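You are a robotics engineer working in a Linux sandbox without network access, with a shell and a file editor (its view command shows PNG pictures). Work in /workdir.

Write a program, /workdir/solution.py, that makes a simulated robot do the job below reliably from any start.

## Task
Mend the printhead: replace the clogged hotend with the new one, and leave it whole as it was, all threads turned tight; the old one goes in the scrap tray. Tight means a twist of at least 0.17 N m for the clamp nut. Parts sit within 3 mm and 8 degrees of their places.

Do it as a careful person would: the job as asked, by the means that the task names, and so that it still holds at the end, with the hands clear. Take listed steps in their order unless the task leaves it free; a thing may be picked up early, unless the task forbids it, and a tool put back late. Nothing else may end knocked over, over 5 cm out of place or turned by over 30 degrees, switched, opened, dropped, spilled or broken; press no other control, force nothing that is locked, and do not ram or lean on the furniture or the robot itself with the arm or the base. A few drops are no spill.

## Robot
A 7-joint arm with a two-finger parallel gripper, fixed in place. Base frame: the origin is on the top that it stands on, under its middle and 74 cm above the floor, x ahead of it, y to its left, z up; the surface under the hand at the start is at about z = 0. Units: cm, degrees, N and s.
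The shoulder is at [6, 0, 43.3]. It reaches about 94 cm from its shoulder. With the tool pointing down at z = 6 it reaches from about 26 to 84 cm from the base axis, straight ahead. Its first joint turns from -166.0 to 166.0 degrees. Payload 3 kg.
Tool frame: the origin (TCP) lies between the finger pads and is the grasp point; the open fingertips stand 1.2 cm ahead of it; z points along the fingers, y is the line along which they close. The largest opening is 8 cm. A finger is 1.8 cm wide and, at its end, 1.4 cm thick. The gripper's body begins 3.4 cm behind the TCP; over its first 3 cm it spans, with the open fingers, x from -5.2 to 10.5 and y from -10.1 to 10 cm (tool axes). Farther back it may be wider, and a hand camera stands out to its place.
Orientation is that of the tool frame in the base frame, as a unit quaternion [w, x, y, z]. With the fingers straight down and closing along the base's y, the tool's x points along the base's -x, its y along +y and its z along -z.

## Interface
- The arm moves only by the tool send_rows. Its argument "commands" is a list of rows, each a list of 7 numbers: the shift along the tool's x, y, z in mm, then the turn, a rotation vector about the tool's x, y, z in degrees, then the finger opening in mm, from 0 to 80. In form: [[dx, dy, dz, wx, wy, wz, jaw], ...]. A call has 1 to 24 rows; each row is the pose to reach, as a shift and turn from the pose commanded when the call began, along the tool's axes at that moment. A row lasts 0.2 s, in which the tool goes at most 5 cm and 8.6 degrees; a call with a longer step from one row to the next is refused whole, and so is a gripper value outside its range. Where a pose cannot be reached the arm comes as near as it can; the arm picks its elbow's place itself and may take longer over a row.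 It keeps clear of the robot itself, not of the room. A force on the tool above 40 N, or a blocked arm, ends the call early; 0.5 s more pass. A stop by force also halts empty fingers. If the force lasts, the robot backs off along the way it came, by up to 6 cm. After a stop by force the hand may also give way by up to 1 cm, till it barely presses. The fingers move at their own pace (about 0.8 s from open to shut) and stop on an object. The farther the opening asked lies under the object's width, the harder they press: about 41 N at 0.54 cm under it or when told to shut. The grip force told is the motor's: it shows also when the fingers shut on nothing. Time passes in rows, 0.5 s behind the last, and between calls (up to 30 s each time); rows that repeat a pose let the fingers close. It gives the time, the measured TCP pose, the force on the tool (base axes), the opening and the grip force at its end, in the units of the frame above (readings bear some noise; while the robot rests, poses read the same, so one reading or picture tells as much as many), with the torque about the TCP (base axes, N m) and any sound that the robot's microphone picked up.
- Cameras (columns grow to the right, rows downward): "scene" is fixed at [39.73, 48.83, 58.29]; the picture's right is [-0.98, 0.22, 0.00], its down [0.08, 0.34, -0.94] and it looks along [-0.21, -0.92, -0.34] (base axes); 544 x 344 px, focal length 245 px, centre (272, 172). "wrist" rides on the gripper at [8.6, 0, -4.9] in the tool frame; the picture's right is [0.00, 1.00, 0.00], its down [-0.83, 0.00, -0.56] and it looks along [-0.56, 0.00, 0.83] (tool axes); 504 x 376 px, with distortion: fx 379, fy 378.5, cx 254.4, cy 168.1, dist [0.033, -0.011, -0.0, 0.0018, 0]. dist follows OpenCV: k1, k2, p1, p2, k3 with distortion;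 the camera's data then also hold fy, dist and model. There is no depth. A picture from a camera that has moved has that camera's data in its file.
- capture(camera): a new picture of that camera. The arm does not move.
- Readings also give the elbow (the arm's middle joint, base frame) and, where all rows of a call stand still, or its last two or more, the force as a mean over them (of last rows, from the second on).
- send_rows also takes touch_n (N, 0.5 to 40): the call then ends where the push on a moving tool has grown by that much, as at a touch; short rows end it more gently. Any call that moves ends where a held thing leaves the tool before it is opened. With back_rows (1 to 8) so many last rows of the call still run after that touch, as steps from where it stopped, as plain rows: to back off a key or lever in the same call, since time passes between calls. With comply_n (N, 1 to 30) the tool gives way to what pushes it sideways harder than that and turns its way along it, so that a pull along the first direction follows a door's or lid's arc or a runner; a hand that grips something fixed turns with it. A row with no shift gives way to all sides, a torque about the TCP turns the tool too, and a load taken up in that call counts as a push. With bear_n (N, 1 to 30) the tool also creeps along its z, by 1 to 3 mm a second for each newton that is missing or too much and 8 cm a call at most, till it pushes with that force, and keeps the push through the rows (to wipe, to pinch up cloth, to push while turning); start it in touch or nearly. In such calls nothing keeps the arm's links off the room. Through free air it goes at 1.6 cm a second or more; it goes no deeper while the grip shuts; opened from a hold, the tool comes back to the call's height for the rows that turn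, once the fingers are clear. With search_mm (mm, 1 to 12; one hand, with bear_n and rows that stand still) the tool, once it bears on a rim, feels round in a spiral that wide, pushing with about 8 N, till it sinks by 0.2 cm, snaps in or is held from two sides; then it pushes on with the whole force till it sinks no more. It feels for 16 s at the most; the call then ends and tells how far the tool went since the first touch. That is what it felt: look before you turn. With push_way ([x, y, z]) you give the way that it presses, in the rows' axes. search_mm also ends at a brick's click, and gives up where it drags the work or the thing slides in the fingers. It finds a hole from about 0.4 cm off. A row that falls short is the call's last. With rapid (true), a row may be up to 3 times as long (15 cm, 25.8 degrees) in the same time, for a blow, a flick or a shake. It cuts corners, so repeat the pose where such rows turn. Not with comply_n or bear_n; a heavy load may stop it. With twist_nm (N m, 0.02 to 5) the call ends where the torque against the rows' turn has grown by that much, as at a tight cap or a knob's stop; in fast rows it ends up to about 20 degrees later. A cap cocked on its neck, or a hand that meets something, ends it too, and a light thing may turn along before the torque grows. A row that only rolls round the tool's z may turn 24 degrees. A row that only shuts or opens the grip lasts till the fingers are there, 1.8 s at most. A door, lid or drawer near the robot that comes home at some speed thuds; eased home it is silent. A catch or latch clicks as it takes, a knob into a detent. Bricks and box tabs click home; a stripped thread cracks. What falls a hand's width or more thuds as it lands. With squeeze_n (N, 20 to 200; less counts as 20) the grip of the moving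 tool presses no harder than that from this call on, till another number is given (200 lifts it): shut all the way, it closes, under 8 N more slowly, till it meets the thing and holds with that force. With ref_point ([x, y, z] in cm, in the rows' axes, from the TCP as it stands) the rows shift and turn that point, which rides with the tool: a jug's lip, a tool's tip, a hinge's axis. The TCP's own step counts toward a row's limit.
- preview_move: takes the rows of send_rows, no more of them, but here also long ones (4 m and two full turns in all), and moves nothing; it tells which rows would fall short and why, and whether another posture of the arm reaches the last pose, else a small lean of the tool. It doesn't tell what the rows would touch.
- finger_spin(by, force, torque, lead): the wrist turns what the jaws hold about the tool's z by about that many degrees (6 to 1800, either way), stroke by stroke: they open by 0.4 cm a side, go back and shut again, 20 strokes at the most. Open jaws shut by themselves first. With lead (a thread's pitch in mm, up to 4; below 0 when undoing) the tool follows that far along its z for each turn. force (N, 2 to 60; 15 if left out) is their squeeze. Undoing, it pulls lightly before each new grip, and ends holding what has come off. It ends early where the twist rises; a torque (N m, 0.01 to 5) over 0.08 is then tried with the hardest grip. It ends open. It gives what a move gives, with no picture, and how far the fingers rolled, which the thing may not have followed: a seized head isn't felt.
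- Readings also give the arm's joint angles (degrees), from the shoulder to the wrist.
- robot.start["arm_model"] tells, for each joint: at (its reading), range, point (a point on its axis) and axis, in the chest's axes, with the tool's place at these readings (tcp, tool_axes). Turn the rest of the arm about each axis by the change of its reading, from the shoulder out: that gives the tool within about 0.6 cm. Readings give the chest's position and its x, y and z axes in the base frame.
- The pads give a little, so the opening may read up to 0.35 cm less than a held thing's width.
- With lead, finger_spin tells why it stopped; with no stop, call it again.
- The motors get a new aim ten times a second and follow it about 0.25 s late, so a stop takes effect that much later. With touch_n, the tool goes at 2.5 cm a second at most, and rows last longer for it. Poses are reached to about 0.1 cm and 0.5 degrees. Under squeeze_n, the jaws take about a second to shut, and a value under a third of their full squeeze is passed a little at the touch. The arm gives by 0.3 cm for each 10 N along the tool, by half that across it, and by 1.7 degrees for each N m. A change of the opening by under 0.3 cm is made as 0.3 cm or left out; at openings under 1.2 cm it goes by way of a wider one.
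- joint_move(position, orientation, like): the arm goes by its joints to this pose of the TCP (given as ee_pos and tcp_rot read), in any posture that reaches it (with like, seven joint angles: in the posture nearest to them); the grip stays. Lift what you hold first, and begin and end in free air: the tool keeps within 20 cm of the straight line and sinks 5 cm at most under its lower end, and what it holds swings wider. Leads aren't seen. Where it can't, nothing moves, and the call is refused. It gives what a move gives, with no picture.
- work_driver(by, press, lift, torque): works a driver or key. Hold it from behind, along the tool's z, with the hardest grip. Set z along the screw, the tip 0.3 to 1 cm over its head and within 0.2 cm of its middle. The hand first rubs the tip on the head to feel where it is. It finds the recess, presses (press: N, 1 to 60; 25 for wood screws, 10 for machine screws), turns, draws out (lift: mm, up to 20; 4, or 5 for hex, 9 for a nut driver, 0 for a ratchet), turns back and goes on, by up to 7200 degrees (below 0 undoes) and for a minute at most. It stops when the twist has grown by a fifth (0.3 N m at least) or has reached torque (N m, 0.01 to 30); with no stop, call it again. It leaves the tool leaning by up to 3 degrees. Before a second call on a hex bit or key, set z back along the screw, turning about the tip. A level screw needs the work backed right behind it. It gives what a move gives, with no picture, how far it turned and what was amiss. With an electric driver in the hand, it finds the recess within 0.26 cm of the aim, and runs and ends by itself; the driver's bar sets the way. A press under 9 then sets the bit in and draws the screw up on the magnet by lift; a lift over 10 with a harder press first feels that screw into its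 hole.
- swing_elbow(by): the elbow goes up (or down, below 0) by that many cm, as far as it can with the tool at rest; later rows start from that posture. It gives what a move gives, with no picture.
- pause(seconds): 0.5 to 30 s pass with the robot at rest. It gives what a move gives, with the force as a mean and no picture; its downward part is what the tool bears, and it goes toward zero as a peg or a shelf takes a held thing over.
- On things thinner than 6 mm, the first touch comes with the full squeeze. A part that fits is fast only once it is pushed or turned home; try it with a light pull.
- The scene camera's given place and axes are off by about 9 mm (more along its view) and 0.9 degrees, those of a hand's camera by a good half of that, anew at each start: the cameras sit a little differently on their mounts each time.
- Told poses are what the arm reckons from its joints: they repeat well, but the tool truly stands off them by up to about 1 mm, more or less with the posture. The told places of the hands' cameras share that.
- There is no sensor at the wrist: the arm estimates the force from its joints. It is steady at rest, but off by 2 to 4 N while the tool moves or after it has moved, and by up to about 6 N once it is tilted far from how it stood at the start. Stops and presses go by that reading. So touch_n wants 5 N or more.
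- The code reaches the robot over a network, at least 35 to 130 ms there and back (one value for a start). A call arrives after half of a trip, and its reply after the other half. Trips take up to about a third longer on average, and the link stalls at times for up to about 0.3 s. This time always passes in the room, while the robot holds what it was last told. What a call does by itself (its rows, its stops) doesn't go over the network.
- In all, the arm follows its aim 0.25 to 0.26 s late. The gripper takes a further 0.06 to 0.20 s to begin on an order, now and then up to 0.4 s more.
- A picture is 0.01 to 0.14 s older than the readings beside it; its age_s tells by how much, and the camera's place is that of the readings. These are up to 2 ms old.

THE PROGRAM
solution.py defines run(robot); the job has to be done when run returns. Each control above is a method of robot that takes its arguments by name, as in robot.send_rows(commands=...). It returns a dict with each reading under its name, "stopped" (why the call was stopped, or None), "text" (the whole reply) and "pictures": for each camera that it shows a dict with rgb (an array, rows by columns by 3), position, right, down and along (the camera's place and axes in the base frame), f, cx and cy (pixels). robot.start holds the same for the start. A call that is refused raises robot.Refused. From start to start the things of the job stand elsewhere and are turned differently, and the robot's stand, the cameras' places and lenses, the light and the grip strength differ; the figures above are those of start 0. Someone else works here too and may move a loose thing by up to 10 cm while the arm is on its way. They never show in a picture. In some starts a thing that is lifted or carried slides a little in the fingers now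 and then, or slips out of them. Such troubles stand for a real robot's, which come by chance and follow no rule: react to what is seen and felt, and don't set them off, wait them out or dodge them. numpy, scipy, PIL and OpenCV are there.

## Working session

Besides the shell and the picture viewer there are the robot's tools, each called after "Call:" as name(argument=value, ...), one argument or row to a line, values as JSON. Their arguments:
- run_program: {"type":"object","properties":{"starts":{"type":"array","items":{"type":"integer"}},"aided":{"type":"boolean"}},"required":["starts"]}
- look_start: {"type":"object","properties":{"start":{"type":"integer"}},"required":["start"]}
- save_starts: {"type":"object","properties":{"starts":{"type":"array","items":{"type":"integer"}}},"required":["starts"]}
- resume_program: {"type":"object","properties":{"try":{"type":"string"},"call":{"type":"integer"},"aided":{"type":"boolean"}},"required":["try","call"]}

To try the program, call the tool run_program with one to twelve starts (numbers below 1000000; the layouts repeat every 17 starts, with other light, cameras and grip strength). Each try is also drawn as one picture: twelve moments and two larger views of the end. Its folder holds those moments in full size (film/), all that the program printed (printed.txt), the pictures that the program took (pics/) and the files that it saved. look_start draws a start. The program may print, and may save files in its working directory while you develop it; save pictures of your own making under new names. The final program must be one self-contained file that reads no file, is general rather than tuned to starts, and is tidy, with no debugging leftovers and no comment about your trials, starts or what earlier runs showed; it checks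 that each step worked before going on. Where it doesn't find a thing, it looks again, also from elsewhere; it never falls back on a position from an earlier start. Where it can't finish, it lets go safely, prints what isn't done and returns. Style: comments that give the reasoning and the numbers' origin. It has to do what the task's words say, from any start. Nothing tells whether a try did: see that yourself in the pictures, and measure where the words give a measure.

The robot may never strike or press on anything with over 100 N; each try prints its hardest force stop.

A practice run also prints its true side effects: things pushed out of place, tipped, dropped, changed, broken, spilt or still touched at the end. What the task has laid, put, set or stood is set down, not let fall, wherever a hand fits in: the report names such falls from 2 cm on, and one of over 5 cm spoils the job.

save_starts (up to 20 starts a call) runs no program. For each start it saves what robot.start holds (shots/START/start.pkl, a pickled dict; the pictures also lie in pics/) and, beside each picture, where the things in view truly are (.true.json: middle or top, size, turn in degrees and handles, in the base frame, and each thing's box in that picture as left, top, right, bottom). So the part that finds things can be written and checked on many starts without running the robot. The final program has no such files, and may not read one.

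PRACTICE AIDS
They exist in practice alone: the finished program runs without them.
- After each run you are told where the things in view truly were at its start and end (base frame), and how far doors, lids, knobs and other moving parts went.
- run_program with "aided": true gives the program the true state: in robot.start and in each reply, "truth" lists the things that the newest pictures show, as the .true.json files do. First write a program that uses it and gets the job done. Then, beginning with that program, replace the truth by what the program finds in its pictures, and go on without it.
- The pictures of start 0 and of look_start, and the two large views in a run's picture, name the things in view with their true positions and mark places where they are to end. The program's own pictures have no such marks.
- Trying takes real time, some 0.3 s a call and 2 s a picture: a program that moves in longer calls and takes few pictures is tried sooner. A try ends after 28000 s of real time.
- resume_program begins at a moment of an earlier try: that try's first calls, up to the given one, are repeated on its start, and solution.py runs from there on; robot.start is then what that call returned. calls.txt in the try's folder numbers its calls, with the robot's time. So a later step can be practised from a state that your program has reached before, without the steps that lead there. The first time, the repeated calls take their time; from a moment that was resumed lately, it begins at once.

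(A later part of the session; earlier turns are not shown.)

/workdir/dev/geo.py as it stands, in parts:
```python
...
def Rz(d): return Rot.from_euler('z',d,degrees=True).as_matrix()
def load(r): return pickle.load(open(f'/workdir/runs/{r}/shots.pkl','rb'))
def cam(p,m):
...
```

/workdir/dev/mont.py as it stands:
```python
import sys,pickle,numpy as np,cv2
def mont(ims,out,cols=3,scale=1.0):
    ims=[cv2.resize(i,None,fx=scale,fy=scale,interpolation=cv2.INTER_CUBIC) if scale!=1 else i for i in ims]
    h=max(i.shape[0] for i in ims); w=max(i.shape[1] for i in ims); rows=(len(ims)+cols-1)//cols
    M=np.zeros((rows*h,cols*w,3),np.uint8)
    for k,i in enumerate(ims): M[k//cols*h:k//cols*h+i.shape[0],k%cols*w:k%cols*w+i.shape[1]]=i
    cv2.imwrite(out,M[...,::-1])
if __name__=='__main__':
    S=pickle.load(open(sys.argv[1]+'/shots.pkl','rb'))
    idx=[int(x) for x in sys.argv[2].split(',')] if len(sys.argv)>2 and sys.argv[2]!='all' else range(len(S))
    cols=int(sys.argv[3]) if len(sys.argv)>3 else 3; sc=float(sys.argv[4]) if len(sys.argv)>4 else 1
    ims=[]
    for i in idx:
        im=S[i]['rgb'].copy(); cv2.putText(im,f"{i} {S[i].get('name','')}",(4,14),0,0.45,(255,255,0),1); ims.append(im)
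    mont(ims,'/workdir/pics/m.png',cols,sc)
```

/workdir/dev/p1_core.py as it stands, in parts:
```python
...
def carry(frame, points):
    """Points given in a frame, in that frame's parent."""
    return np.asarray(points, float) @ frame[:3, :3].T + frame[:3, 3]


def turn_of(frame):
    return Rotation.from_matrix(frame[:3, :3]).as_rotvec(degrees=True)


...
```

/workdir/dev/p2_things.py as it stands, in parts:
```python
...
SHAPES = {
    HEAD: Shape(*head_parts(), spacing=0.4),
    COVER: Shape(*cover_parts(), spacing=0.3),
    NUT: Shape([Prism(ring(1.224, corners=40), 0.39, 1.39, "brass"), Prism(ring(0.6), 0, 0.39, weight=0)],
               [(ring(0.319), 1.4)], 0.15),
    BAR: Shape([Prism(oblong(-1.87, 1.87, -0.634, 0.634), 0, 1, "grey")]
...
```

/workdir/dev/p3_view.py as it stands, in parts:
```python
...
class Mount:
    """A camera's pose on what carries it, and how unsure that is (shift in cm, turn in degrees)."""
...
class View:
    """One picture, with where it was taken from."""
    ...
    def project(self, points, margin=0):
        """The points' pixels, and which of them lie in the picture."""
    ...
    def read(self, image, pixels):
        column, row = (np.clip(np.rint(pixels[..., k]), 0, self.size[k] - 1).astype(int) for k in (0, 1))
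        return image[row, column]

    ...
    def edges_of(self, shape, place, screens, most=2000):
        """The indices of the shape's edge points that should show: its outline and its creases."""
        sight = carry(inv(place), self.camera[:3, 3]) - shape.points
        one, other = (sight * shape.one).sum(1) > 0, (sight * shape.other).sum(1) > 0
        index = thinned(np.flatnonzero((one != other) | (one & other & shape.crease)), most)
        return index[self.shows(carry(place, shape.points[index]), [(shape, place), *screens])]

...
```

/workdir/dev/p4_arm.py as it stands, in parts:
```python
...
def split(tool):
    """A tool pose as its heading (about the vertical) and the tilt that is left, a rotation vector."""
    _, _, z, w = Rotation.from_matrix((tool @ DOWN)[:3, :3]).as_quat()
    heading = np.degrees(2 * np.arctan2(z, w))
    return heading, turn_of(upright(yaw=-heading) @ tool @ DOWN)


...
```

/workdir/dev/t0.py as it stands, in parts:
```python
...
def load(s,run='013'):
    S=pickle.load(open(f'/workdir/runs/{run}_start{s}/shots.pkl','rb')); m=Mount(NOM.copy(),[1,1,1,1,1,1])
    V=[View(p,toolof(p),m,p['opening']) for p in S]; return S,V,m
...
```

```bash
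cd /workdir/dev; cat > v.py <<'E'
"""v.py run idx,list [cols] [scale] [raw]: pictures of a dev run with the believed places drawn in"""
import pickle,glob,time,sys
for f in sorted(glob.glob('/workdir/dev/p[1-7]_*.py')): exec(open(f).read())
from mont import mont
np.set_printoptions(precision=2,suppress=True,linewidth=200)
def loadrun(r):
    S=pickle.load(open(f'/workdir/runs/{r}/shots.pkl','rb'))
    for p in S: p['rgb']=cv2.imdecode(p['rgb'],1)
    return S
def viewof(S,i): return View(S[i],S[i]['tool'],Mount(S[-1]['mount']),S[i]['opening'])
def overlay(p,v,items,sc=1.5):
    im=cv2.resize(p['rgb'],None,fx=sc,fy=sc,interpolation=cv2.INTER_CUBIC)
    for k,(sh,T) in enumerate(items):
        i=v.edges_of(sh,T,items[:k]+items[k+1:])
        for u in v.project(carry(T,sh.points[i]))[0]: cv2.circle(im,tuple(np.round(((u+.5)*sc-.5)*4).astype(int)),2,(0,255,0),-1,cv2.LINE_AA,2)
    return im
def pz(T): return np.r_[T[:3, 3] * 10, turn_of(T)].round(1)
if __name__=='__main__':
    ims=[]; sc=float(sys.argv[3]) if len(sys.argv)>3 else 1
    for spec in sys.argv[1].split('+'):
        r,idx=spec.split(':'); S=loadrun(r)
        for i in map(int,idx.split(',')):
            p=S[i]; items=[] if len(sys.argv)>4 or not p['places'] else [(SHAPES[n],T) for n,T in p['places'].items()]
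            im=overlay(p,viewof(S,i),items,sc); cv2.putText(im,f"{r[-2:]} #{i} {p['name']}",(4,14),0,0.45,(255,255,0),1); ims.append(im)
    mont(ims,'/workdir/pics/m.png',int(sys.argv[2]) if len(sys.argv)>2 else 3)
E
python3 v.py 015_start20:8,9+015_start29:157,160+015_start31:108,109 3 1.2
```

```text
(no output)
```

View /workdir/pics/m.png

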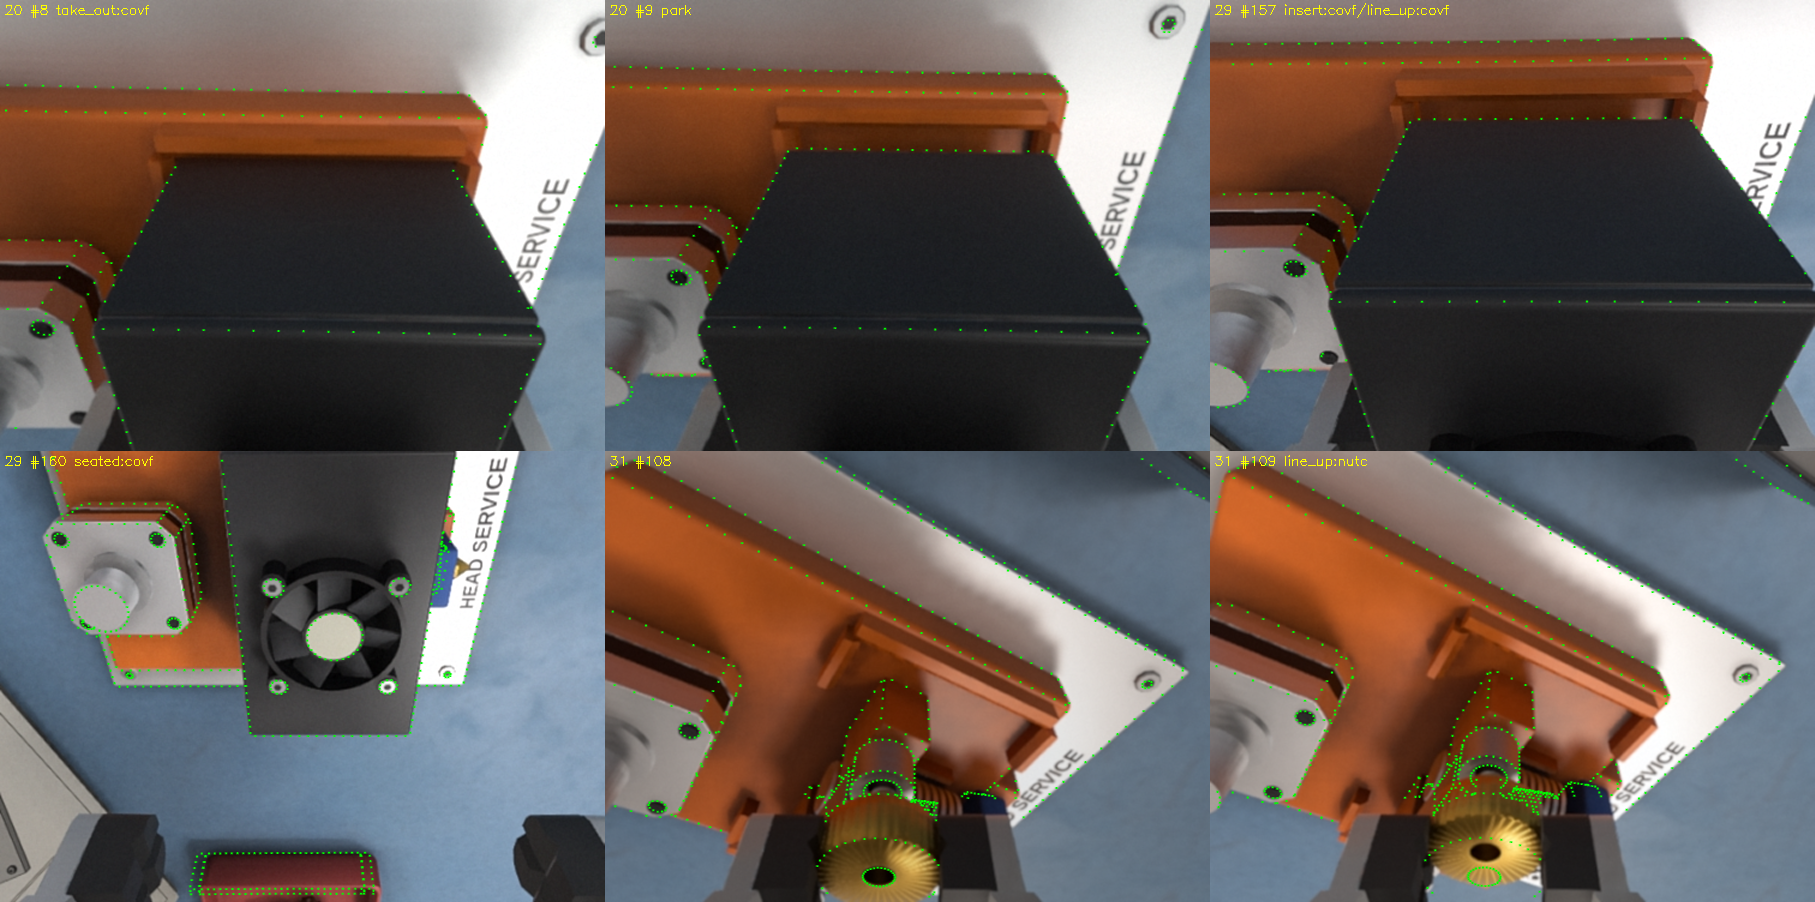

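```bash
cd /workdir/dev; wc -l *.py; cat mk.sh; cat p1_core.py p2_things.py
```

```text
    36 ba.py
    14 chk.py
    67 dbg.py
    88 dims.py
    16 e1.py
    65 e10.py
    30 e2.py
    26 e3.py
     9 e4.py
    39 e5.py
    25 e6.py
    27 e7.py
    18 e8.py
    21 e9.py
    26 geo.py
    54 lib0.py
    58 lib1.py
    40 models_par.py
    15 mont.py
   146 p1_core.py
    85 p2_things.py
   252 p3_view.py
   135 p4_arm.py
    65 p5_bench.py
   203 p6_job.py
   249 p7_job.py
     5 r2.py
    21 rect.py
    25 t0.py
    12 t1.py
    14 t2.py
    18 t3.py
    11 t4.py
    25 t5.py
    25 v.py
    47 x1.py
  2012 total
#!/bin/sh
# mk.sh [extra files]: dev build
cd /workdir/dev; cat p[1-9]_*.py "$@" > ../solution.py; python3 -m pyflakes ../solution.py 2>/dev/null; python3 -c "compile(open('../solution.py').read(),'s','exec')"
import cv2
import numpy as np
from scipy.spatial.transform import Rotation

# ------------------------------------------------------------------- poses
# A pose is a 4 x 4 matrix. Lengths are in cm and angles in degrees.

UP = np.array([0.0, 0.0, 1.0])


def pose(shift=(0, 0, 0), turn=(0, 0, 0)):
    """The pose with this shift and this rotation vector."""
    out = np.eye(4)
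    out[:3, :3] = Rotation.from_rotvec(turn, degrees=True).as_matrix()
    out[:3, 3] = shift
    return out


def upright(x=0.0, y=0.0, z=0.0, yaw=0.0):
    return pose((x, y, z), (0, 0, yaw))


def inv(frame):
    return np.linalg.inv(frame)


def carry(frame, points):
    """Points given in a frame, in that frame's parent."""
    return np.asarray(points, float) @ frame[:3, :3].T + frame[:3, 3]


def turn_of(frame):
    return Rotation.from_matrix(frame[:3, :3]).as_rotvec(degrees=True)


def yaw_of(frame):
    return np.degrees(np.arctan2(frame[1, 0], frame[0, 0]))


def wrap(angle):
    return (angle + 180) % 360 - 180


def norm(vectors):
    return np.linalg.norm(vectors, axis=-1)


def unit(vectors):
    return vectors / np.maximum(norm(vectors), 1e-9)[..., None]


# ------------------------------------------------------------------ shapes


class Prism:
    """A convex solid: an outline (anticlockwise) drawn from `low` to `high` along its z.

    `colour` names the colour class of its skin, if it has a dependable one.
    `weight` tells how much its edges count; with 0 it only hides other things.
    """

    def __init__(self, outline, low, high, colour=None, frame=np.eye(4), taper=1.0, weight=1.0):
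        outline = np.asarray(outline, float)
        middle = outline.mean(0)
        self.foot = carry(frame, np.c_[outline, np.full(len(outline), low)])
        self.top = carry(frame, np.c_[middle + taper * (outline - middle), np.full(len(outline), high)])
        self.sides = unit(np.cross(np.roll(self.foot, -1, 0) - self.foot, self.top - self.foot))
        self.axis = frame[:3, 2]
        self.normals = np.vstack([self.sides, self.axis, -self.axis])
        self.offsets = (self.normals * np.vstack([self.foot, self.top[0], self.foot[0]])).sum(1)
        self.colour, self.weight = colour, weight

    def edges(self):
        """Each edge as start, end and the normals of the two faces that meet in it."""
        for i in range(len(self.foot)):
            yield self.foot[i - 1], self.foot[i], self.sides[i - 1], -self.axis
            yield self.top[i - 1], self.top[i], self.sides[i - 1], self.axis
            yield self.foot[i], self.top[i], self.sides[i - 1], self.sides[i]

    def skin(self, count, rng):
        """Points spread evenly over the faces, with the faces' normals."""
        after = np.roll(np.arange(len(self.foot)), -1)
        foot, top, n = self.foot, self.top, len(self.foot)
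        corners = np.concatenate([
            np.stack([foot, foot[after], top], 1), np.stack([top, foot[after], top[after]], 1),
            np.stack([top, top[after], np.tile(top.mean(0), (n, 1))], 1),
            np.stack([foot, foot[after], np.tile(foot.mean(0), (n, 1))], 1)])
        normals = np.vstack([self.sides, self.sides, np.tile(self.axis, (n, 1)), np.tile(-self.axis, (n, 1))])
        area = norm(np.cross(corners[:, 1] - corners[:, 0], corners[:, 2] - corners[:, 0])) / 2
        pick = rng.choice(len(area), int(count * area.sum()) + 1, p=area / area.sum())
        mix = rng.dirichlet(np.ones(3), len(pick))
        return (corners[pick] * mix[..., None]).sum(1), normals[pick]

    def hides(self, points, eye):
        """Which points it hides from the eye. It is shrunk by 0.3 mm, so as to spare its own rim."""
        outside = points @ self.normals.T - self.offsets + 0.03
        rate = (eye - points) @ self.normals.T
        rate[np.abs(rate) < 1e-9] = 1e-9
        reach = -outside / rate
        enter = np.where(rate < 0, reach, 0).max(1)
        leave = np.where(rate > 0, reach, 1).min(1)
        return enter < leave


def ring(radius, x=0.0, y=0.0, corners=28):
    angle = np.arange(corners) * 2 * np.pi / corners
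    return np.c_[x + radius * np.cos(angle), y + radius * np.sin(angle)]


def oblong(x0, x1, y0, y1):
    (x0, x1), (y0, y1) = sorted((x0, x1)), sorted((y0, y1))
    return [(x0, y0), (x1, y0), (x1, y1), (x0, y1)]


class Shape:
    """A thing's looks: convex solids, and marks (outline, height) drawn on faces that look up."""

    def __init__(self, solids, marks=(), spacing=0.2):
        self.solids = solids
        edges = [(*edge, solid.weight) for solid in solids if solid.weight for edge in solid.edges()]
        for outline, z in marks:
            line = np.c_[outline, np.full(len(outline), z)]
            edges += [(line[i - 1], line[i], UP, UP, 1.0) for i in range(len(line))]
        rows = []
        for start, end, one, other, weight in edges:
            count = max(1, round(norm(end - start) / spacing))
            # The facets of a round side make no crease; they show only as the outline.
            crease = one is other or one @ other < 0.8
            rows += [np.r_[start + (end - start) * (k + 0.5) / count, unit(end - start), one, other, crease, weight]
                     for k in range(count)]
        rows = np.array(rows).reshape(-1, 14)
        self.points, self.ways, self.one, self.other = (rows[:, k:k + 3] for k in (0, 3, 6, 9))
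        self.crease, self.weights = rows[:, 12] > 0, rows[:, 13]
        self.corners = np.vstack([np.vstack([solid.foot, solid.top]) for solid in solids])
        rng = np.random.default_rng(0)
        patches = [(*solid.skin(0.4 / spacing ** 2, rng), solid.colour) for solid in solids if solid.colour]
        self.skin = np.vstack([points for points, _, _ in patches] + [np.empty((0, 3))])
        self.skin_normals = np.vstack([normals for _, normals, _ in patches] + [np.empty((0, 3))])
        self.skin_colours = np.array([colour for points, _, colour in patches for _ in points])

    def hides(self, place, points, eye):
        local, eye = carry(inv(place), points), carry(inv(place), eye)
        hidden = np.zeros(len(points), bool)
        for solid in self.solids:
            hidden[~hidden] = solid.hides(local[~hidden], eye)
        return hidden


# ------------------------------------------------------------------ things
# All sizes were measured on the parts, in close pictures from several sides. Each frame has its origin
# under the part's middle, so that a part rests on the bench at z = 0. In the head's frame the nozzle
# points along -y and the motor stands at +y.

ALONG_Y = pose(turn=(-90, 0, 0))
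BOTH = (-1, 1)


def head_parts():
    w, c = 2.083, 1.59
    motor = np.array([(c, -w), (w, -c), (w, c), (c, w), (-c, w), (-w, c), (-w, -c), (-c, -w)]) + (0, 7.095)
    solids = [Prism(oblong(-7.47, 7.47, -6.98, 10.47), 0, 0.55, "grey"),  # plate
              Prism(oblong(-5.34, 5.34, -3.54, 9.33), 0.55, 2.09, "orange"),  # carriage
              Prism(oblong(-1.54, 1.54, -4.58, -3.54), 0.55, 2.09, "orange"),  # rest for the heater block
              Prism(motor, 2.2, 4.42), Prism(ring(0.806, 0, 7.095), 4.42, 6.2, weight=0),
              Prism(ring(0.3, 2.6, 1, 12), 4.1, 6.2), Prism(ring(0.3, -2.6, 1, 12), 4.1, 5.3)]  # stud, post
    for s in BOTH:
        solids += [Prism(oblong(s * 1.31, s * 3.68, 0.3, 1.69), 2.2, 4.1),  # pillar
                   Prism(oblong(s * 4.65, s * 5.3, -2.9, 2.9), 2.2, 3.1, weight=0)]  # guides for the cover
        solids += [Prism(oblong(s * 3.0, s * 4.6, t * 2.85, t * 3.4), 2.2, 3.1, weight=0) for t in BOTH]
    marks = [(ring(0.806, 0, 7.095), 6.2)]
    marks += [(ring(0.232, s * 1.548, 7.095 + t * 1.548, 12), 4.42) for s in BOTH for t in BOTH]
    marks += [(ring(0.157, s * 6.6, y, 8), 0.81) for s in BOTH for y in (-6.0, 9.48)]
    return solids, marks


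def cover_parts(z=0.0):
    screws = [(s * 1.602, t * 1.602) for s in BOTH for t in BOTH]
    solids = [Prism(oblong(-4.58, 4.58, -2.76, 2.76), z, z + 4.89, "black"),
              Prism(ring(1.95), z + 4.89, z + 5.72, weight=0)]  # fan
    solids += [Prism(ring(0.33, x, y, 8), z + 4.89, z + 5.9, weight=0) for x, y in screws]
    return solids, [(ring(0.773), z + 5.74)] + [(ring(0.264, x, y, 12), z + 5.92) for x, y in screws]


def hotend_solids(block):
    """Nozzle, heater block, neck, fins, collar, groove and collar, one after the other along y.

    The fins count for little: they blur into one from afar, and match one pitch off nearly as well.
    """
    def piece(outline, start, end, colour=None, **more):
        return Prism(outline, start, end, colour, upright(z=1.1) @ ALONG_Y, **more)

    return [piece(ring(0.06, corners=12), -3.34, -2.84, taper=6.4), piece(ring(0.386, corners=12), -2.84, -2.53),
            piece(oblong(-1.054, 1.054, -1.054, 1.054), -2.53, -1.39, block),
            piece(ring(0.2, corners=12), -1.39, -0.769), piece(ring(0.6), -0.769, 1.93, weight=0),
            *(piece(ring(1.047, corners=20), -0.769 + 0.321 * k, -0.641 + 0.321 * k, "grey", weight=0.2)
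              for k in range(9)),
            piece(ring(0.806), 1.93, 2.338), piece(ring(0.606), 2.338, 2.923), piece(ring(0.806), 2.923, 3.262)]


def tray_solids():
    solids = [Prism(oblong(-5.9, 5.9, -5.4, 5.4), 0, 0.4, "red", weight=0)]
    for s in BOTH:
        solids += [Prism(oblong(-6.5, 6.5, s * 5.4, s * 6.0), 0, 2.5, "red"),
                   Prism(oblong(s * 5.9, s * 6.5, -5.4, 5.4), 0, 2.5, "red")]
    return solids


def fingers(opening):
    """The fingers in the tool's frame, drawn a little large: they serve to leave out what they hide."""
    gap = opening / 2
    return Shape([Prism(oblong(-x, x, s * (gap + inner), s * (gap + outer)), -3.4, tip, weight=0)
                  for s in BOTH for x, inner, outer, tip in ((1.0, -0.05, 1.6, 1.3), (1.2, 0.5, 2.3, 0.2))])


HEAD, COVER, NUT, BAR, OLD, NEW, TRAY = ("printhead", "fan cover", "clamp nut", "clamp bar",
                                         "clogged hotend", "new hotend", "scrap tray")
SHAPES = {
    HEAD: Shape(*head_parts(), spacing=0.4),
    COVER: Shape(*cover_parts(), spacing=0.3),
    NUT: Shape([Prism(ring(1.224, corners=40), 0.39, 1.39, "brass"), Prism(ring(0.6), 0, 0.39, weight=0)],
               [(ring(0.319), 1.4)], 0.15),
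    BAR: Shape([Prism(oblong(-1.87, 1.87, -0.634, 0.634), 0, 1, "grey")]
               + [Prism(ring(0.762, s * 2.6), 0, 1) for s in BOTH], [(ring(0.452, s * 2.6), 1) for s in BOTH], 0.15),
    OLD: Shape(hotend_solids("burnt"), spacing=0.15),
    NEW: Shape(hotend_solids("sock"), spacing=0.15),
    TRAY: Shape(tray_solids(), spacing=0.4),
}
SHUT_HEAD = Shape(*(a + b for a, b in zip(head_parts(), cover_parts(2.2))), spacing=0.4)
# Where the parts sit in the head. A hotend's groove, 2.63 from its middle, lies between the pillars (y = 1).
SEATS = {COVER: upright(0, 0, 2.2), NUT: upright(2.6, 1, 5.1), BAR: upright(0, 1, 4.1),
         OLD: upright(0, -1.62, 2.2), NEW: upright(0, -1.62, 2.2)}
```

```bash
cd /workdir/dev; cat p3_view.py p4_arm.py
```

```text
# ---------------------------------------------------------------- pictures


class Mount:
    """A camera's pose on what carries it, and how unsure that is (shift in cm, turn in degrees)."""

    def __init__(self, frame, doubt=np.zeros(6)):
        self.frame, self.doubt = frame, np.asarray(doubt, float)


def camera_pose(picture):
    axes = np.column_stack([picture["right"], picture["down"], picture["along"]])
    return pose(picture["position"], Rotation.from_matrix(axes).as_rotvec(degrees=True))


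def thinned(index, most):
    return index if len(index) <= most else np.random.default_rng(0).choice(index, most, replace=False)


def colour_classes(rgb):
    """Masks of the colours that the things have.

    Hue and saturation are used, since shade and brightness vary widely; the bounds lie about midway
    between the things' own values. Black is told against the bench, which fills most of a picture.
    """
    smooth = cv2.GaussianBlur(rgb.astype(np.float32) / 255, (0, 0), 1.0)
    hue, rich, light = cv2.split(cv2.cvtColor(smooth, cv2.COLOR_RGB2HSV))
    blue = (hue > 185) & (hue < 240)
    bench = blue & (rich > 0.16) & (rich < 0.62)
    usual = np.median(light[bench]) if bench.any() else np.median(light)
    hue = wrap(hue)
    return {"bench": bench & (light > 0.3 * usual),
            "sock": blue & (rich > 0.6),
            "orange": (hue > 12) & (hue < 34) & (rich > 0.55),
            "brass": (hue > 34) & (hue < 65) & (rich > 0.4),
            "red": (np.abs(hue) < 12) & (rich > 0.4),
            "grey": (rich < 0.25) & (light > 0.35 * usual),
            "burnt": ~blue & (rich < 0.6),
            "black": (light < 0.65 * usual) & (rich < 0.45)}


class View:
    """One picture, with where it was taken from."""

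    def __init__(self, picture, carrier, mount, opening=None):
        self.carrier, self.mount = carrier, mount
        self.fingers = [] if opening is None else [(fingers(opening), carrier)]
        self.focal = np.array([picture["f"], picture.get("fy") or picture["f"]], float)
        self.centre = np.array([picture["cx"], picture["cy"]], float)
        self.dist = np.zeros(5) if picture.get("dist") is None else np.asarray(picture["dist"], float)
        self.size = np.array(picture["rgb"].shape[1::-1])
        self.colours = colour_classes(picture["rgb"])
        # The square root evens out the grain, and the edges' contrast, between light and shade.
        self.tones = cv2.GaussianBlur(16 * np.sqrt(picture["rgb"].astype(np.float32)), (0, 0), 0.7)

    @property
    def camera(self):
        return self.carrier @ self.mount.frame

    def project(self, points, margin=0):
        """The points' pixels, and which of them lie in the picture."""
        local = carry(inv(self.camera), points)
        ahead = local[..., 2] > 1
        x, y = (np.clip(local[..., k] / np.where(ahead, local[..., 2], 1), -2, 2) for k in (0, 1))
        k1, k2, p1, p2, k3 = self.dist
        r2 = np.minimum(x * x + y * y, 2)  # Far outside the picture the polynomial would fold back.
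        gain = 1 + r2 * (k1 + r2 * (k2 + r2 * k3))
        pixels = np.stack([x * gain + 2 * p1 * x * y + p2 * (r2 + 2 * x * x),
                           y * gain + 2 * p2 * x * y + p1 * (r2 + 2 * y * y)], -1) * self.focal + self.centre
        return pixels, ahead & np.all((pixels >= margin) & (pixels <= self.size - 1 - margin), -1)

    def read(self, image, pixels):
        column, row = (np.clip(np.rint(pixels[..., k]), 0, self.size[k] - 1).astype(int) for k in (0, 1))
        return image[row, column]

    def shows(self, points, screens):
        """Which points are in the picture and behind neither a finger nor one of the (shape, place) screens."""
        shown = self.project(points, margin=4)[1]
        for shape, place in list(screens) + self.fingers:
            shown[shown] = ~shape.hides(place, points[shown], self.camera[:3, 3])
        return shown

    def edges_of(self, shape, place, screens, most=2000):
        """The indices of the shape's edge points that should show: its outline and its creases."""
        sight = carry(inv(place), self.camera[:3, 3]) - shape.points
        one, other = (sight * shape.one).sum(1) > 0, (sight * shape.other).sum(1) > 0
        index = thinned(np.flatnonzero((one != other) | (one & other & shape.crease)), most)
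        return index[self.shows(carry(place, shape.points[index]), [(shape, place), *screens])]

    def skin_of(self, shape, place, screens, most=2000):
        sight = carry(inv(place), self.camera[:3, 3]) - shape.skin
        index = thinned(np.flatnonzero((unit(sight) * shape.skin_normals).sum(1) > 0.15), most)
        return index[self.shows(carry(place, shape.skin[index]), [(shape, place), *screens])]

    def trace(self, shape, place, index):
        """Pixels of these edge points, and the edges' normals in the picture."""
        pixels = self.project(carry(place, shape.points[index]))[0]
        way = unit(self.project(carry(place, shape.points[index] + 0.01 * shape.ways[index]))[0] - pixels)
        return pixels, np.stack([-way[..., 1], way[..., 0]], -1)

    def nearest_edges(self, pixels, normals, reach):
        """How far along each normal the picture has an edge (px), and how clear that is (0 to 1)."""
        steps = np.arange(-reach - 1, reach + 1.01, 0.5)
        line = pixels[:, None] + normals[:, None] * steps[:, None]
        along = np.c_[normals[:, 1], -normals[:, 0]][:, None]
        # Three lines side by side: an edge that runs the expected way adds up, grain and knurls don't.
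        tones = sum(cv2.remap(self.tones, (line + k * along).astype(np.float32), None, cv2.INTER_LINEAR,
                              borderMode=cv2.BORDER_REPLICATE) for k in (-1.2, 0, 1.2)) / 3
        slope, steps = norm(tones[:, 2:] - tones[:, :-2]), steps[1:-1]
        inner = slope[:, 1:-1]
        peak = (inner >= slope[:, :-2]) & (inner > slope[:, 2:])
        merit = np.where(peak, np.minimum(inner, 30) * np.exp(-0.5 * (steps[1:-1] / reach) ** 2), 0)
        row, best = np.arange(len(pixels)), merit.argmax(1) + 1
        before, at, after = (slope[row, best + k] for k in (-1, 0, 1))
        offset = steps[best] + np.clip(0.25 * (before - after) / np.minimum(before - 2 * at + after, -1e-6), -1, 1)
        # Grain makes slopes of up to 4 tones a pixel; 20 is a plain edge.
        return offset, np.where(merit.max(1) > 0, np.clip((at - 4) / 16, 0, 1), 0)

    def edge_field(self, blur):
        """The edges' directions as a blurred field of (cos 2a, sin 2a): clutter cancels out in it."""
        gx, gy = (cv2.Sobel(self.tones, cv2.CV_32F, *order, scale=0.125) for order in ((1, 0), (0, 1)))
        field = np.dstack([(gx * gx - gy * gy).sum(2), 2 * (gx * gy).sum(2)])
        return blur * cv2.GaussianBlur(field / (norm(field)[..., None] + 60), (0, 0), blur)


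def fit(views, shape, place, doubt, screens=(), reaches=(6, 4, 2.5, 1.5), calibrate=False):
    """Moves a shape till its edges lie on those in the pictures; returns the new place.

    `doubt` tells how far the place may be off, as shift and turn in the shape's own axes (0 holds it).
    Edges are looked for within each of the `reaches` (px) in turn. With `calibrate` the camera's mount is
    moved too. The steps are Gauss-Newton's, with little weight on stray matches.
    """
    mount = views[0].mount
    doubt = np.r_[doubt, mount.doubt if calibrate else np.zeros(6)]
    free = doubt > 0
    stiffness, gone = np.diag(doubt[free] ** -2.0), np.zeros(free.sum())
    for reach in reaches:
        slopes, offsets, weights = [], [], []
        for view in views:
            index = view.edges_of(shape, place, screens)
            if len(index) < 6:
                continue
            pixels, normals = view.trace(shape, place, index)
            offset, clear = view.nearest_edges(pixels, normals, reach)
            to_camera = inv(view.camera) @ place
            seen = carry(to_camera, shape.points[index])
            pull = normals * view.focal / seen[:, 2:]
            pull = np.c_[pull, -(pull * seen[:, :2]).sum(1) / seen[:, 2]]
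            own = pull @ to_camera[:3, :3]
            slopes.append(np.c_[own, np.radians(np.cross(shape.points[index], own)),
                                -pull, -np.radians(np.cross(seen, pull))][:, free])
            offsets.append(offset)
            weights.append(0.3 * clear * shape.weights[index])  # Neighbours err alike, so each is good to 2 px only.
        if not slopes:
            break
        slope, offset, weight = np.vstack(slopes), np.concatenate(offsets), np.concatenate(weights)
        step = np.zeros(len(gone))
        for slack in (1.0, 0.6, 0.35, 0.35, 0.35, 0.35):
            trust = weight / (1 + ((offset - slope @ step) / (slack * reach)) ** 2)
            step = np.linalg.solve(slope.T @ (slope * trust[:, None]) + stiffness,
                                   slope.T @ (trust * offset) - stiffness @ gone)
        gone += step
        change = np.zeros(12)
        change[free] = step
        place = place @ pose(change[:3], change[3:6])
        mount.frame = mount.frame @ pose(change[6:9], change[9:])
    return place


def agreement(view, shape, place, screens=()):
    """How well the picture bears a thing out, from 0 to 1: the shares of its edges and of its colours found."""
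    index = view.edges_of(shape, place, screens)
    if len(index) < 15:
        return 0.0, 0.0
    offset, clear = view.nearest_edges(*view.trace(shape, place, index), 3)
    edges = np.average(np.minimum(2 * clear, 1) * np.exp(-0.5 * (offset / 1.2) ** 2), weights=shape.weights[index])
    index = view.skin_of(shape, place, screens)
    pixels, names = view.project(carry(place, shape.skin[index]))[0], shape.skin_colours[index]
    shares = [view.read(view.colours[name], pixels[names == name]).mean() for name in np.unique(names)]
    return edges, np.mean(shares) if shares else 0.0


def search(view, shape, middle, radius, yaws, screens=()):
    """Likely upright places of a thing within a radius of a point and at its height, the best first.

    A grid of places is scored by colours and by the edges' directions. Its step is a sixteenth of the
    thing's size, from where `fit` finds the rest of the way.
    """
    size = norm(np.ptp(shape.corners, axis=0))
    step, count = size / 16, int(radius * 16 / size)
    cells = np.mgrid[-count:count + 1, -count:count + 1].reshape(2, -1).T
    cells = cells[norm(cells) <= count + 0.5]
    spots = middle + np.c_[cells * step, np.zeros(len(cells))]
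    pixels, keep = view.project(spots + UP * shape.corners[:, 2].mean())
    if not keep.any():
        return []
    scale = view.focal[0] / np.median(norm(spots[keep] - view.camera[:3, 3]))
    colours = {name: view.colours[name].astype(np.float32) for name in np.unique(shape.skin_colours)}
    for mask in colours.values():  # Only spots with all of the thing's colours nearby are worth scoring.
        keep &= view.read(cv2.blur(mask, (int(0.8 * size * scale) + 1,) * 2), pixels) > 0.008
    blur = max(1.0, 0.5 * step * scale)
    field = view.edge_field(blur)
    colours = {name: cv2.GaussianBlur(mask, (0, 0), blur / 2) for name, mask in colours.items()}
    tiles, spots, scored = cells[keep] // 12, spots[keep], []
    for tile in np.unique(tiles, axis=0):  # Within a tile the same edges show, and run the same way.
        group = spots[(tiles == tile).all(1)]
        for yaw in yaws:
            place = upright(*group.mean(0), yaw)
            edges, skin = view.edges_of(shape, place, screens, 200), view.skin_of(shape, place, screens, 120)
            if len(edges) < 20 or len(skin) < 8:
                continue
            nx, ny = view.trace(shape, place, edges)[1].T
            found = view.read(field, view.project(group[:, None] + shape.points[edges] @ place[:3, :3].T)[0])
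            score = (found * np.c_[nx * nx - ny * ny, 2 * nx * ny]).sum((1, 2)) / max(len(edges), 50)
            pixels = view.project(group[:, None] + shape.skin[skin] @ place[:3, :3].T)[0]
            for name, mask in colours.items():
                own = shape.skin_colours[skin] == name
                score += view.read(mask, pixels[:, own]).sum(1) / max(own.sum(), 1) / len(colours)
            scored += [(score[k], yaw, group[k]) for k in np.argsort(-score)[:2]]
    best = []
    for _, yaw, spot in sorted(scored, key=lambda entry: -entry[0]):
        if all(norm(spot - other) > 2.5 * step or abs(wrap(yaw - turn)) > 25 for turn, other in best):
            best.append((yaw, spot))
        if len(best) == 8:
            break
    return [upright(*spot, yaw) for yaw, spot in best]


def best_fit(view, shape, guesses, doubt, screens=(), reaches=(8, 5, 3, 2, 1.5)):
    """The (merit, place) of the best fit from these guesses; the merit runs from 0 to 1.

    A fit can stick at a neighbouring edge, so the best one is tried again from around where it ended.
    """
    def judged(guess, reaches):
        place = fit([view], shape, guess, doubt, screens, reaches)
        edges, colours = agreement(view, shape, place, screens)
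        return edges * (0.2 + 0.8 * colours), place

    best = max((judged(guess, reaches) for guess in guesses), key=lambda entry: entry[0], default=(0.0, None))
    if best[0] < 0.1:
        return best
    nudge = np.minimum(doubt, [0.2, 0.3, 0.2, 5, 5, 5])  # A hotend's fins repeat every 0.32 cm along y.
    for _ in range(3):
        moves = [sign * nudge * axis for axis in np.eye(6)[nudge > 0.1] for sign in (-1, 1)]
        other = max((judged(best[1] @ pose(move[:3], move[3:]), (4, 2.5, 1.5, 1.5)) for move in moves),
                    key=lambda entry: entry[0], default=best)
        if other[0] < best[0] + 0.01:
            break
        best = other
    return best


# --------------------------------------------------------------------- arm

DOWN = pose(turn=(180, 0, 0))  # The fingers straight down, the tool's x along the base's x.
SHOULDER = np.array([6.0, 0.0, 43.3])
TOUCH = 6  # N. The force reading is off by up to 4 N in motion, so a touch can't be told by less.


class Trouble(Exception):
    """A step did not work."""


class Slipped(Trouble):
    """The held thing is no longer between the fingers."""


def raised(frame, by):
    return upright(z=by) @ frame


def azimuth(point):
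    return np.degrees(np.arctan2(point[1] - SHOULDER[1], point[0] - SHOULDER[0]))


def split(tool):
    """A tool pose as its heading (about the vertical) and the tilt that is left, a rotation vector."""
    _, _, z, w = Rotation.from_matrix((tool @ DOWN)[:3, :3]).as_quat()
    heading = np.degrees(2 * np.arctan2(z, w))
    return heading, turn_of(upright(yaw=-heading) @ tool @ DOWN)


def wrist_roll(tool):
    """How far the last joint is from the middle of its range (-45, give or take 164) for a tool that points down."""
    return wrap(225 + azimuth(tool[:3, 3]) - split(tool)[0])


def reachable(tool, spare=0.0):
    """Pointing down, the arm reaches from 26 cm off the base's axis to 78 cm off the shoulder's.

    The outer bound is set by the wrist, some 26 cm behind the fingers, so a lean gains reach.
    """
    wrist = carry(tool, (0, 0, -26))
    return (norm(tool[:2, 3]) > 27 + spare and norm((wrist - SHOULDER)[:2]) < 75 - spare
            and abs(wrist_roll(tool)) < 158 - spare)


class Arm:
    """Moves in base axes. Every call is reckoned from the measured pose, so errors don't add up."""

    def __init__(self, robot):
        self.robot = robot
        self.width = None  # Of the held thing.
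        self.jaw = float(np.clip(robot.start["opening"], 0, 8))
        self.note(robot.start)

    def note(self, reply):
        x, y, z, w = np.roll(reply["tcp_rot"], -1)
        self.pose = pose(reply["ee_pos"], Rotation.from_quat([x, y, z, w]).as_rotvec(degrees=True))
        self.force, self.moment = np.array(reply["contact_force"], float), np.array(reply["moment"], float)
        self.opening, self.roll = reply["opening"], reply["joint angles"][6] + 45
        self.stopped, self.heard = reply["stopped"] or "", str(reply.get("heard") or "")
        if self.width and (self.opening < self.width - 0.5 or "left the tool" in self.stopped):
            self.width = None
            raise Slipped("it slipped out of the fingers")
        return reply

    def way_to(self, goal, count):
        """Evenly spaced poses up to the goal, round the shoulder, with the last joint kept within its range."""
        def polar(tool, roll):
            turn = azimuth(tool[:3, 3])
            return np.r_[norm((tool[:3, 3] - SHOULDER)[:2]), turn, tool[2, 3], 225 + turn - roll, split(tool)[1]]

        start = polar(self.pose, self.roll + wrap(wrist_roll(self.pose) - self.roll))
        end = polar(goal, wrist_roll(goal))
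        if abs(wrap(end[3] - start[3])) < 10:  # A small turn is never made the long way round.
            end[3] = start[3] + wrap(end[3] - start[3])
        return [upright(*(SHOULDER + carry(upright(yaw=turn), (out, 0, 0)))[:2], z, heading) @ pose(turn=tilt) @ DOWN
                for out, turn, z, heading, *tilt in np.linspace(start, end, count + 1)[1:]]

    def follow(self, way, step=3.0, **options):
        """Goes through these poses in rows of at most `step` cm and 8 degrees. True if nothing stopped it."""
        poses, last = [], self.pose
        for tool in way:
            change = inv(last) @ tool
            count = int(max(norm(change[:3, 3]) / step, norm(turn_of(change)) / 8)) + 1
            poses += [last @ pose(change[:3, 3] * k / count, turn_of(change) * k / count) for k in range(1, count + 1)]
            last = tool
        poses.append(last)  # One row at rest lets the tool settle before it is read.
        origin = self.pose
        for first in range(0, len(poses), 24):
            part = [inv(origin) @ tool for tool in poses[first:first + 24]]
            rows = [[float(v) for v in (*(10 * row[:3, 3]), *turn_of(row), 10 * self.jaw)] for row in part]
            self.note(self.robot.send_rows(commands=rows, **options))
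            if self.stopped:
                return False
            origin = origin @ part[-1]
        return True

    def go(self, way, step=3.0):
        """Follows a way through free air and checks that the tool got there."""
        if not self.follow(way, step):
            raise Trouble(f"the arm was stopped on its way ({self.stopped})")
        miss = inv(self.pose) @ way[-1]
        if norm(miss[:3, 3]) > 1 or norm(turn_of(miss)) > 4:
            raise Trouble("the arm can't reach where it should go")

    def shift(self, by, step=3.0, **options):
        return self.follow([pose(by) @ self.pose], step, **options)

    def feel(self, goal, step=0.2):
        """Goes slowly toward the goal until it touches; returns how far above the goal it ended."""
        self.follow([goal], step, touch_n=TOUCH)
        return self.pose[2, 3] - goal[2, 3]

    def set_jaw(self, opening):
        self.jaw = opening
        self.note(self.robot.send_rows(commands=[[0, 0, 0, 0, 0, 0, 10 * opening]], squeeze_n=200))

    def grip(self, width):
        """Shuts the fingers; true if they hold something of that width. The pads give by up to 0.35 cm."""
        self.set_jaw(0.0)
        self.width = width if width - 0.45 < self.opening < width + 0.3 else None
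        return self.width is not None

    def release(self, opening):
        self.width = None
        self.set_jaw(opening)

    def spin(self, **options):
        """finger_spin; returns how far the fingers rolled."""
        self.width = None
        reply = self.note(self.robot.finger_spin(**options))
        self.jaw = float(np.clip(self.opening, 0, 8))
        return abs(reply["fingers rolled"])
```

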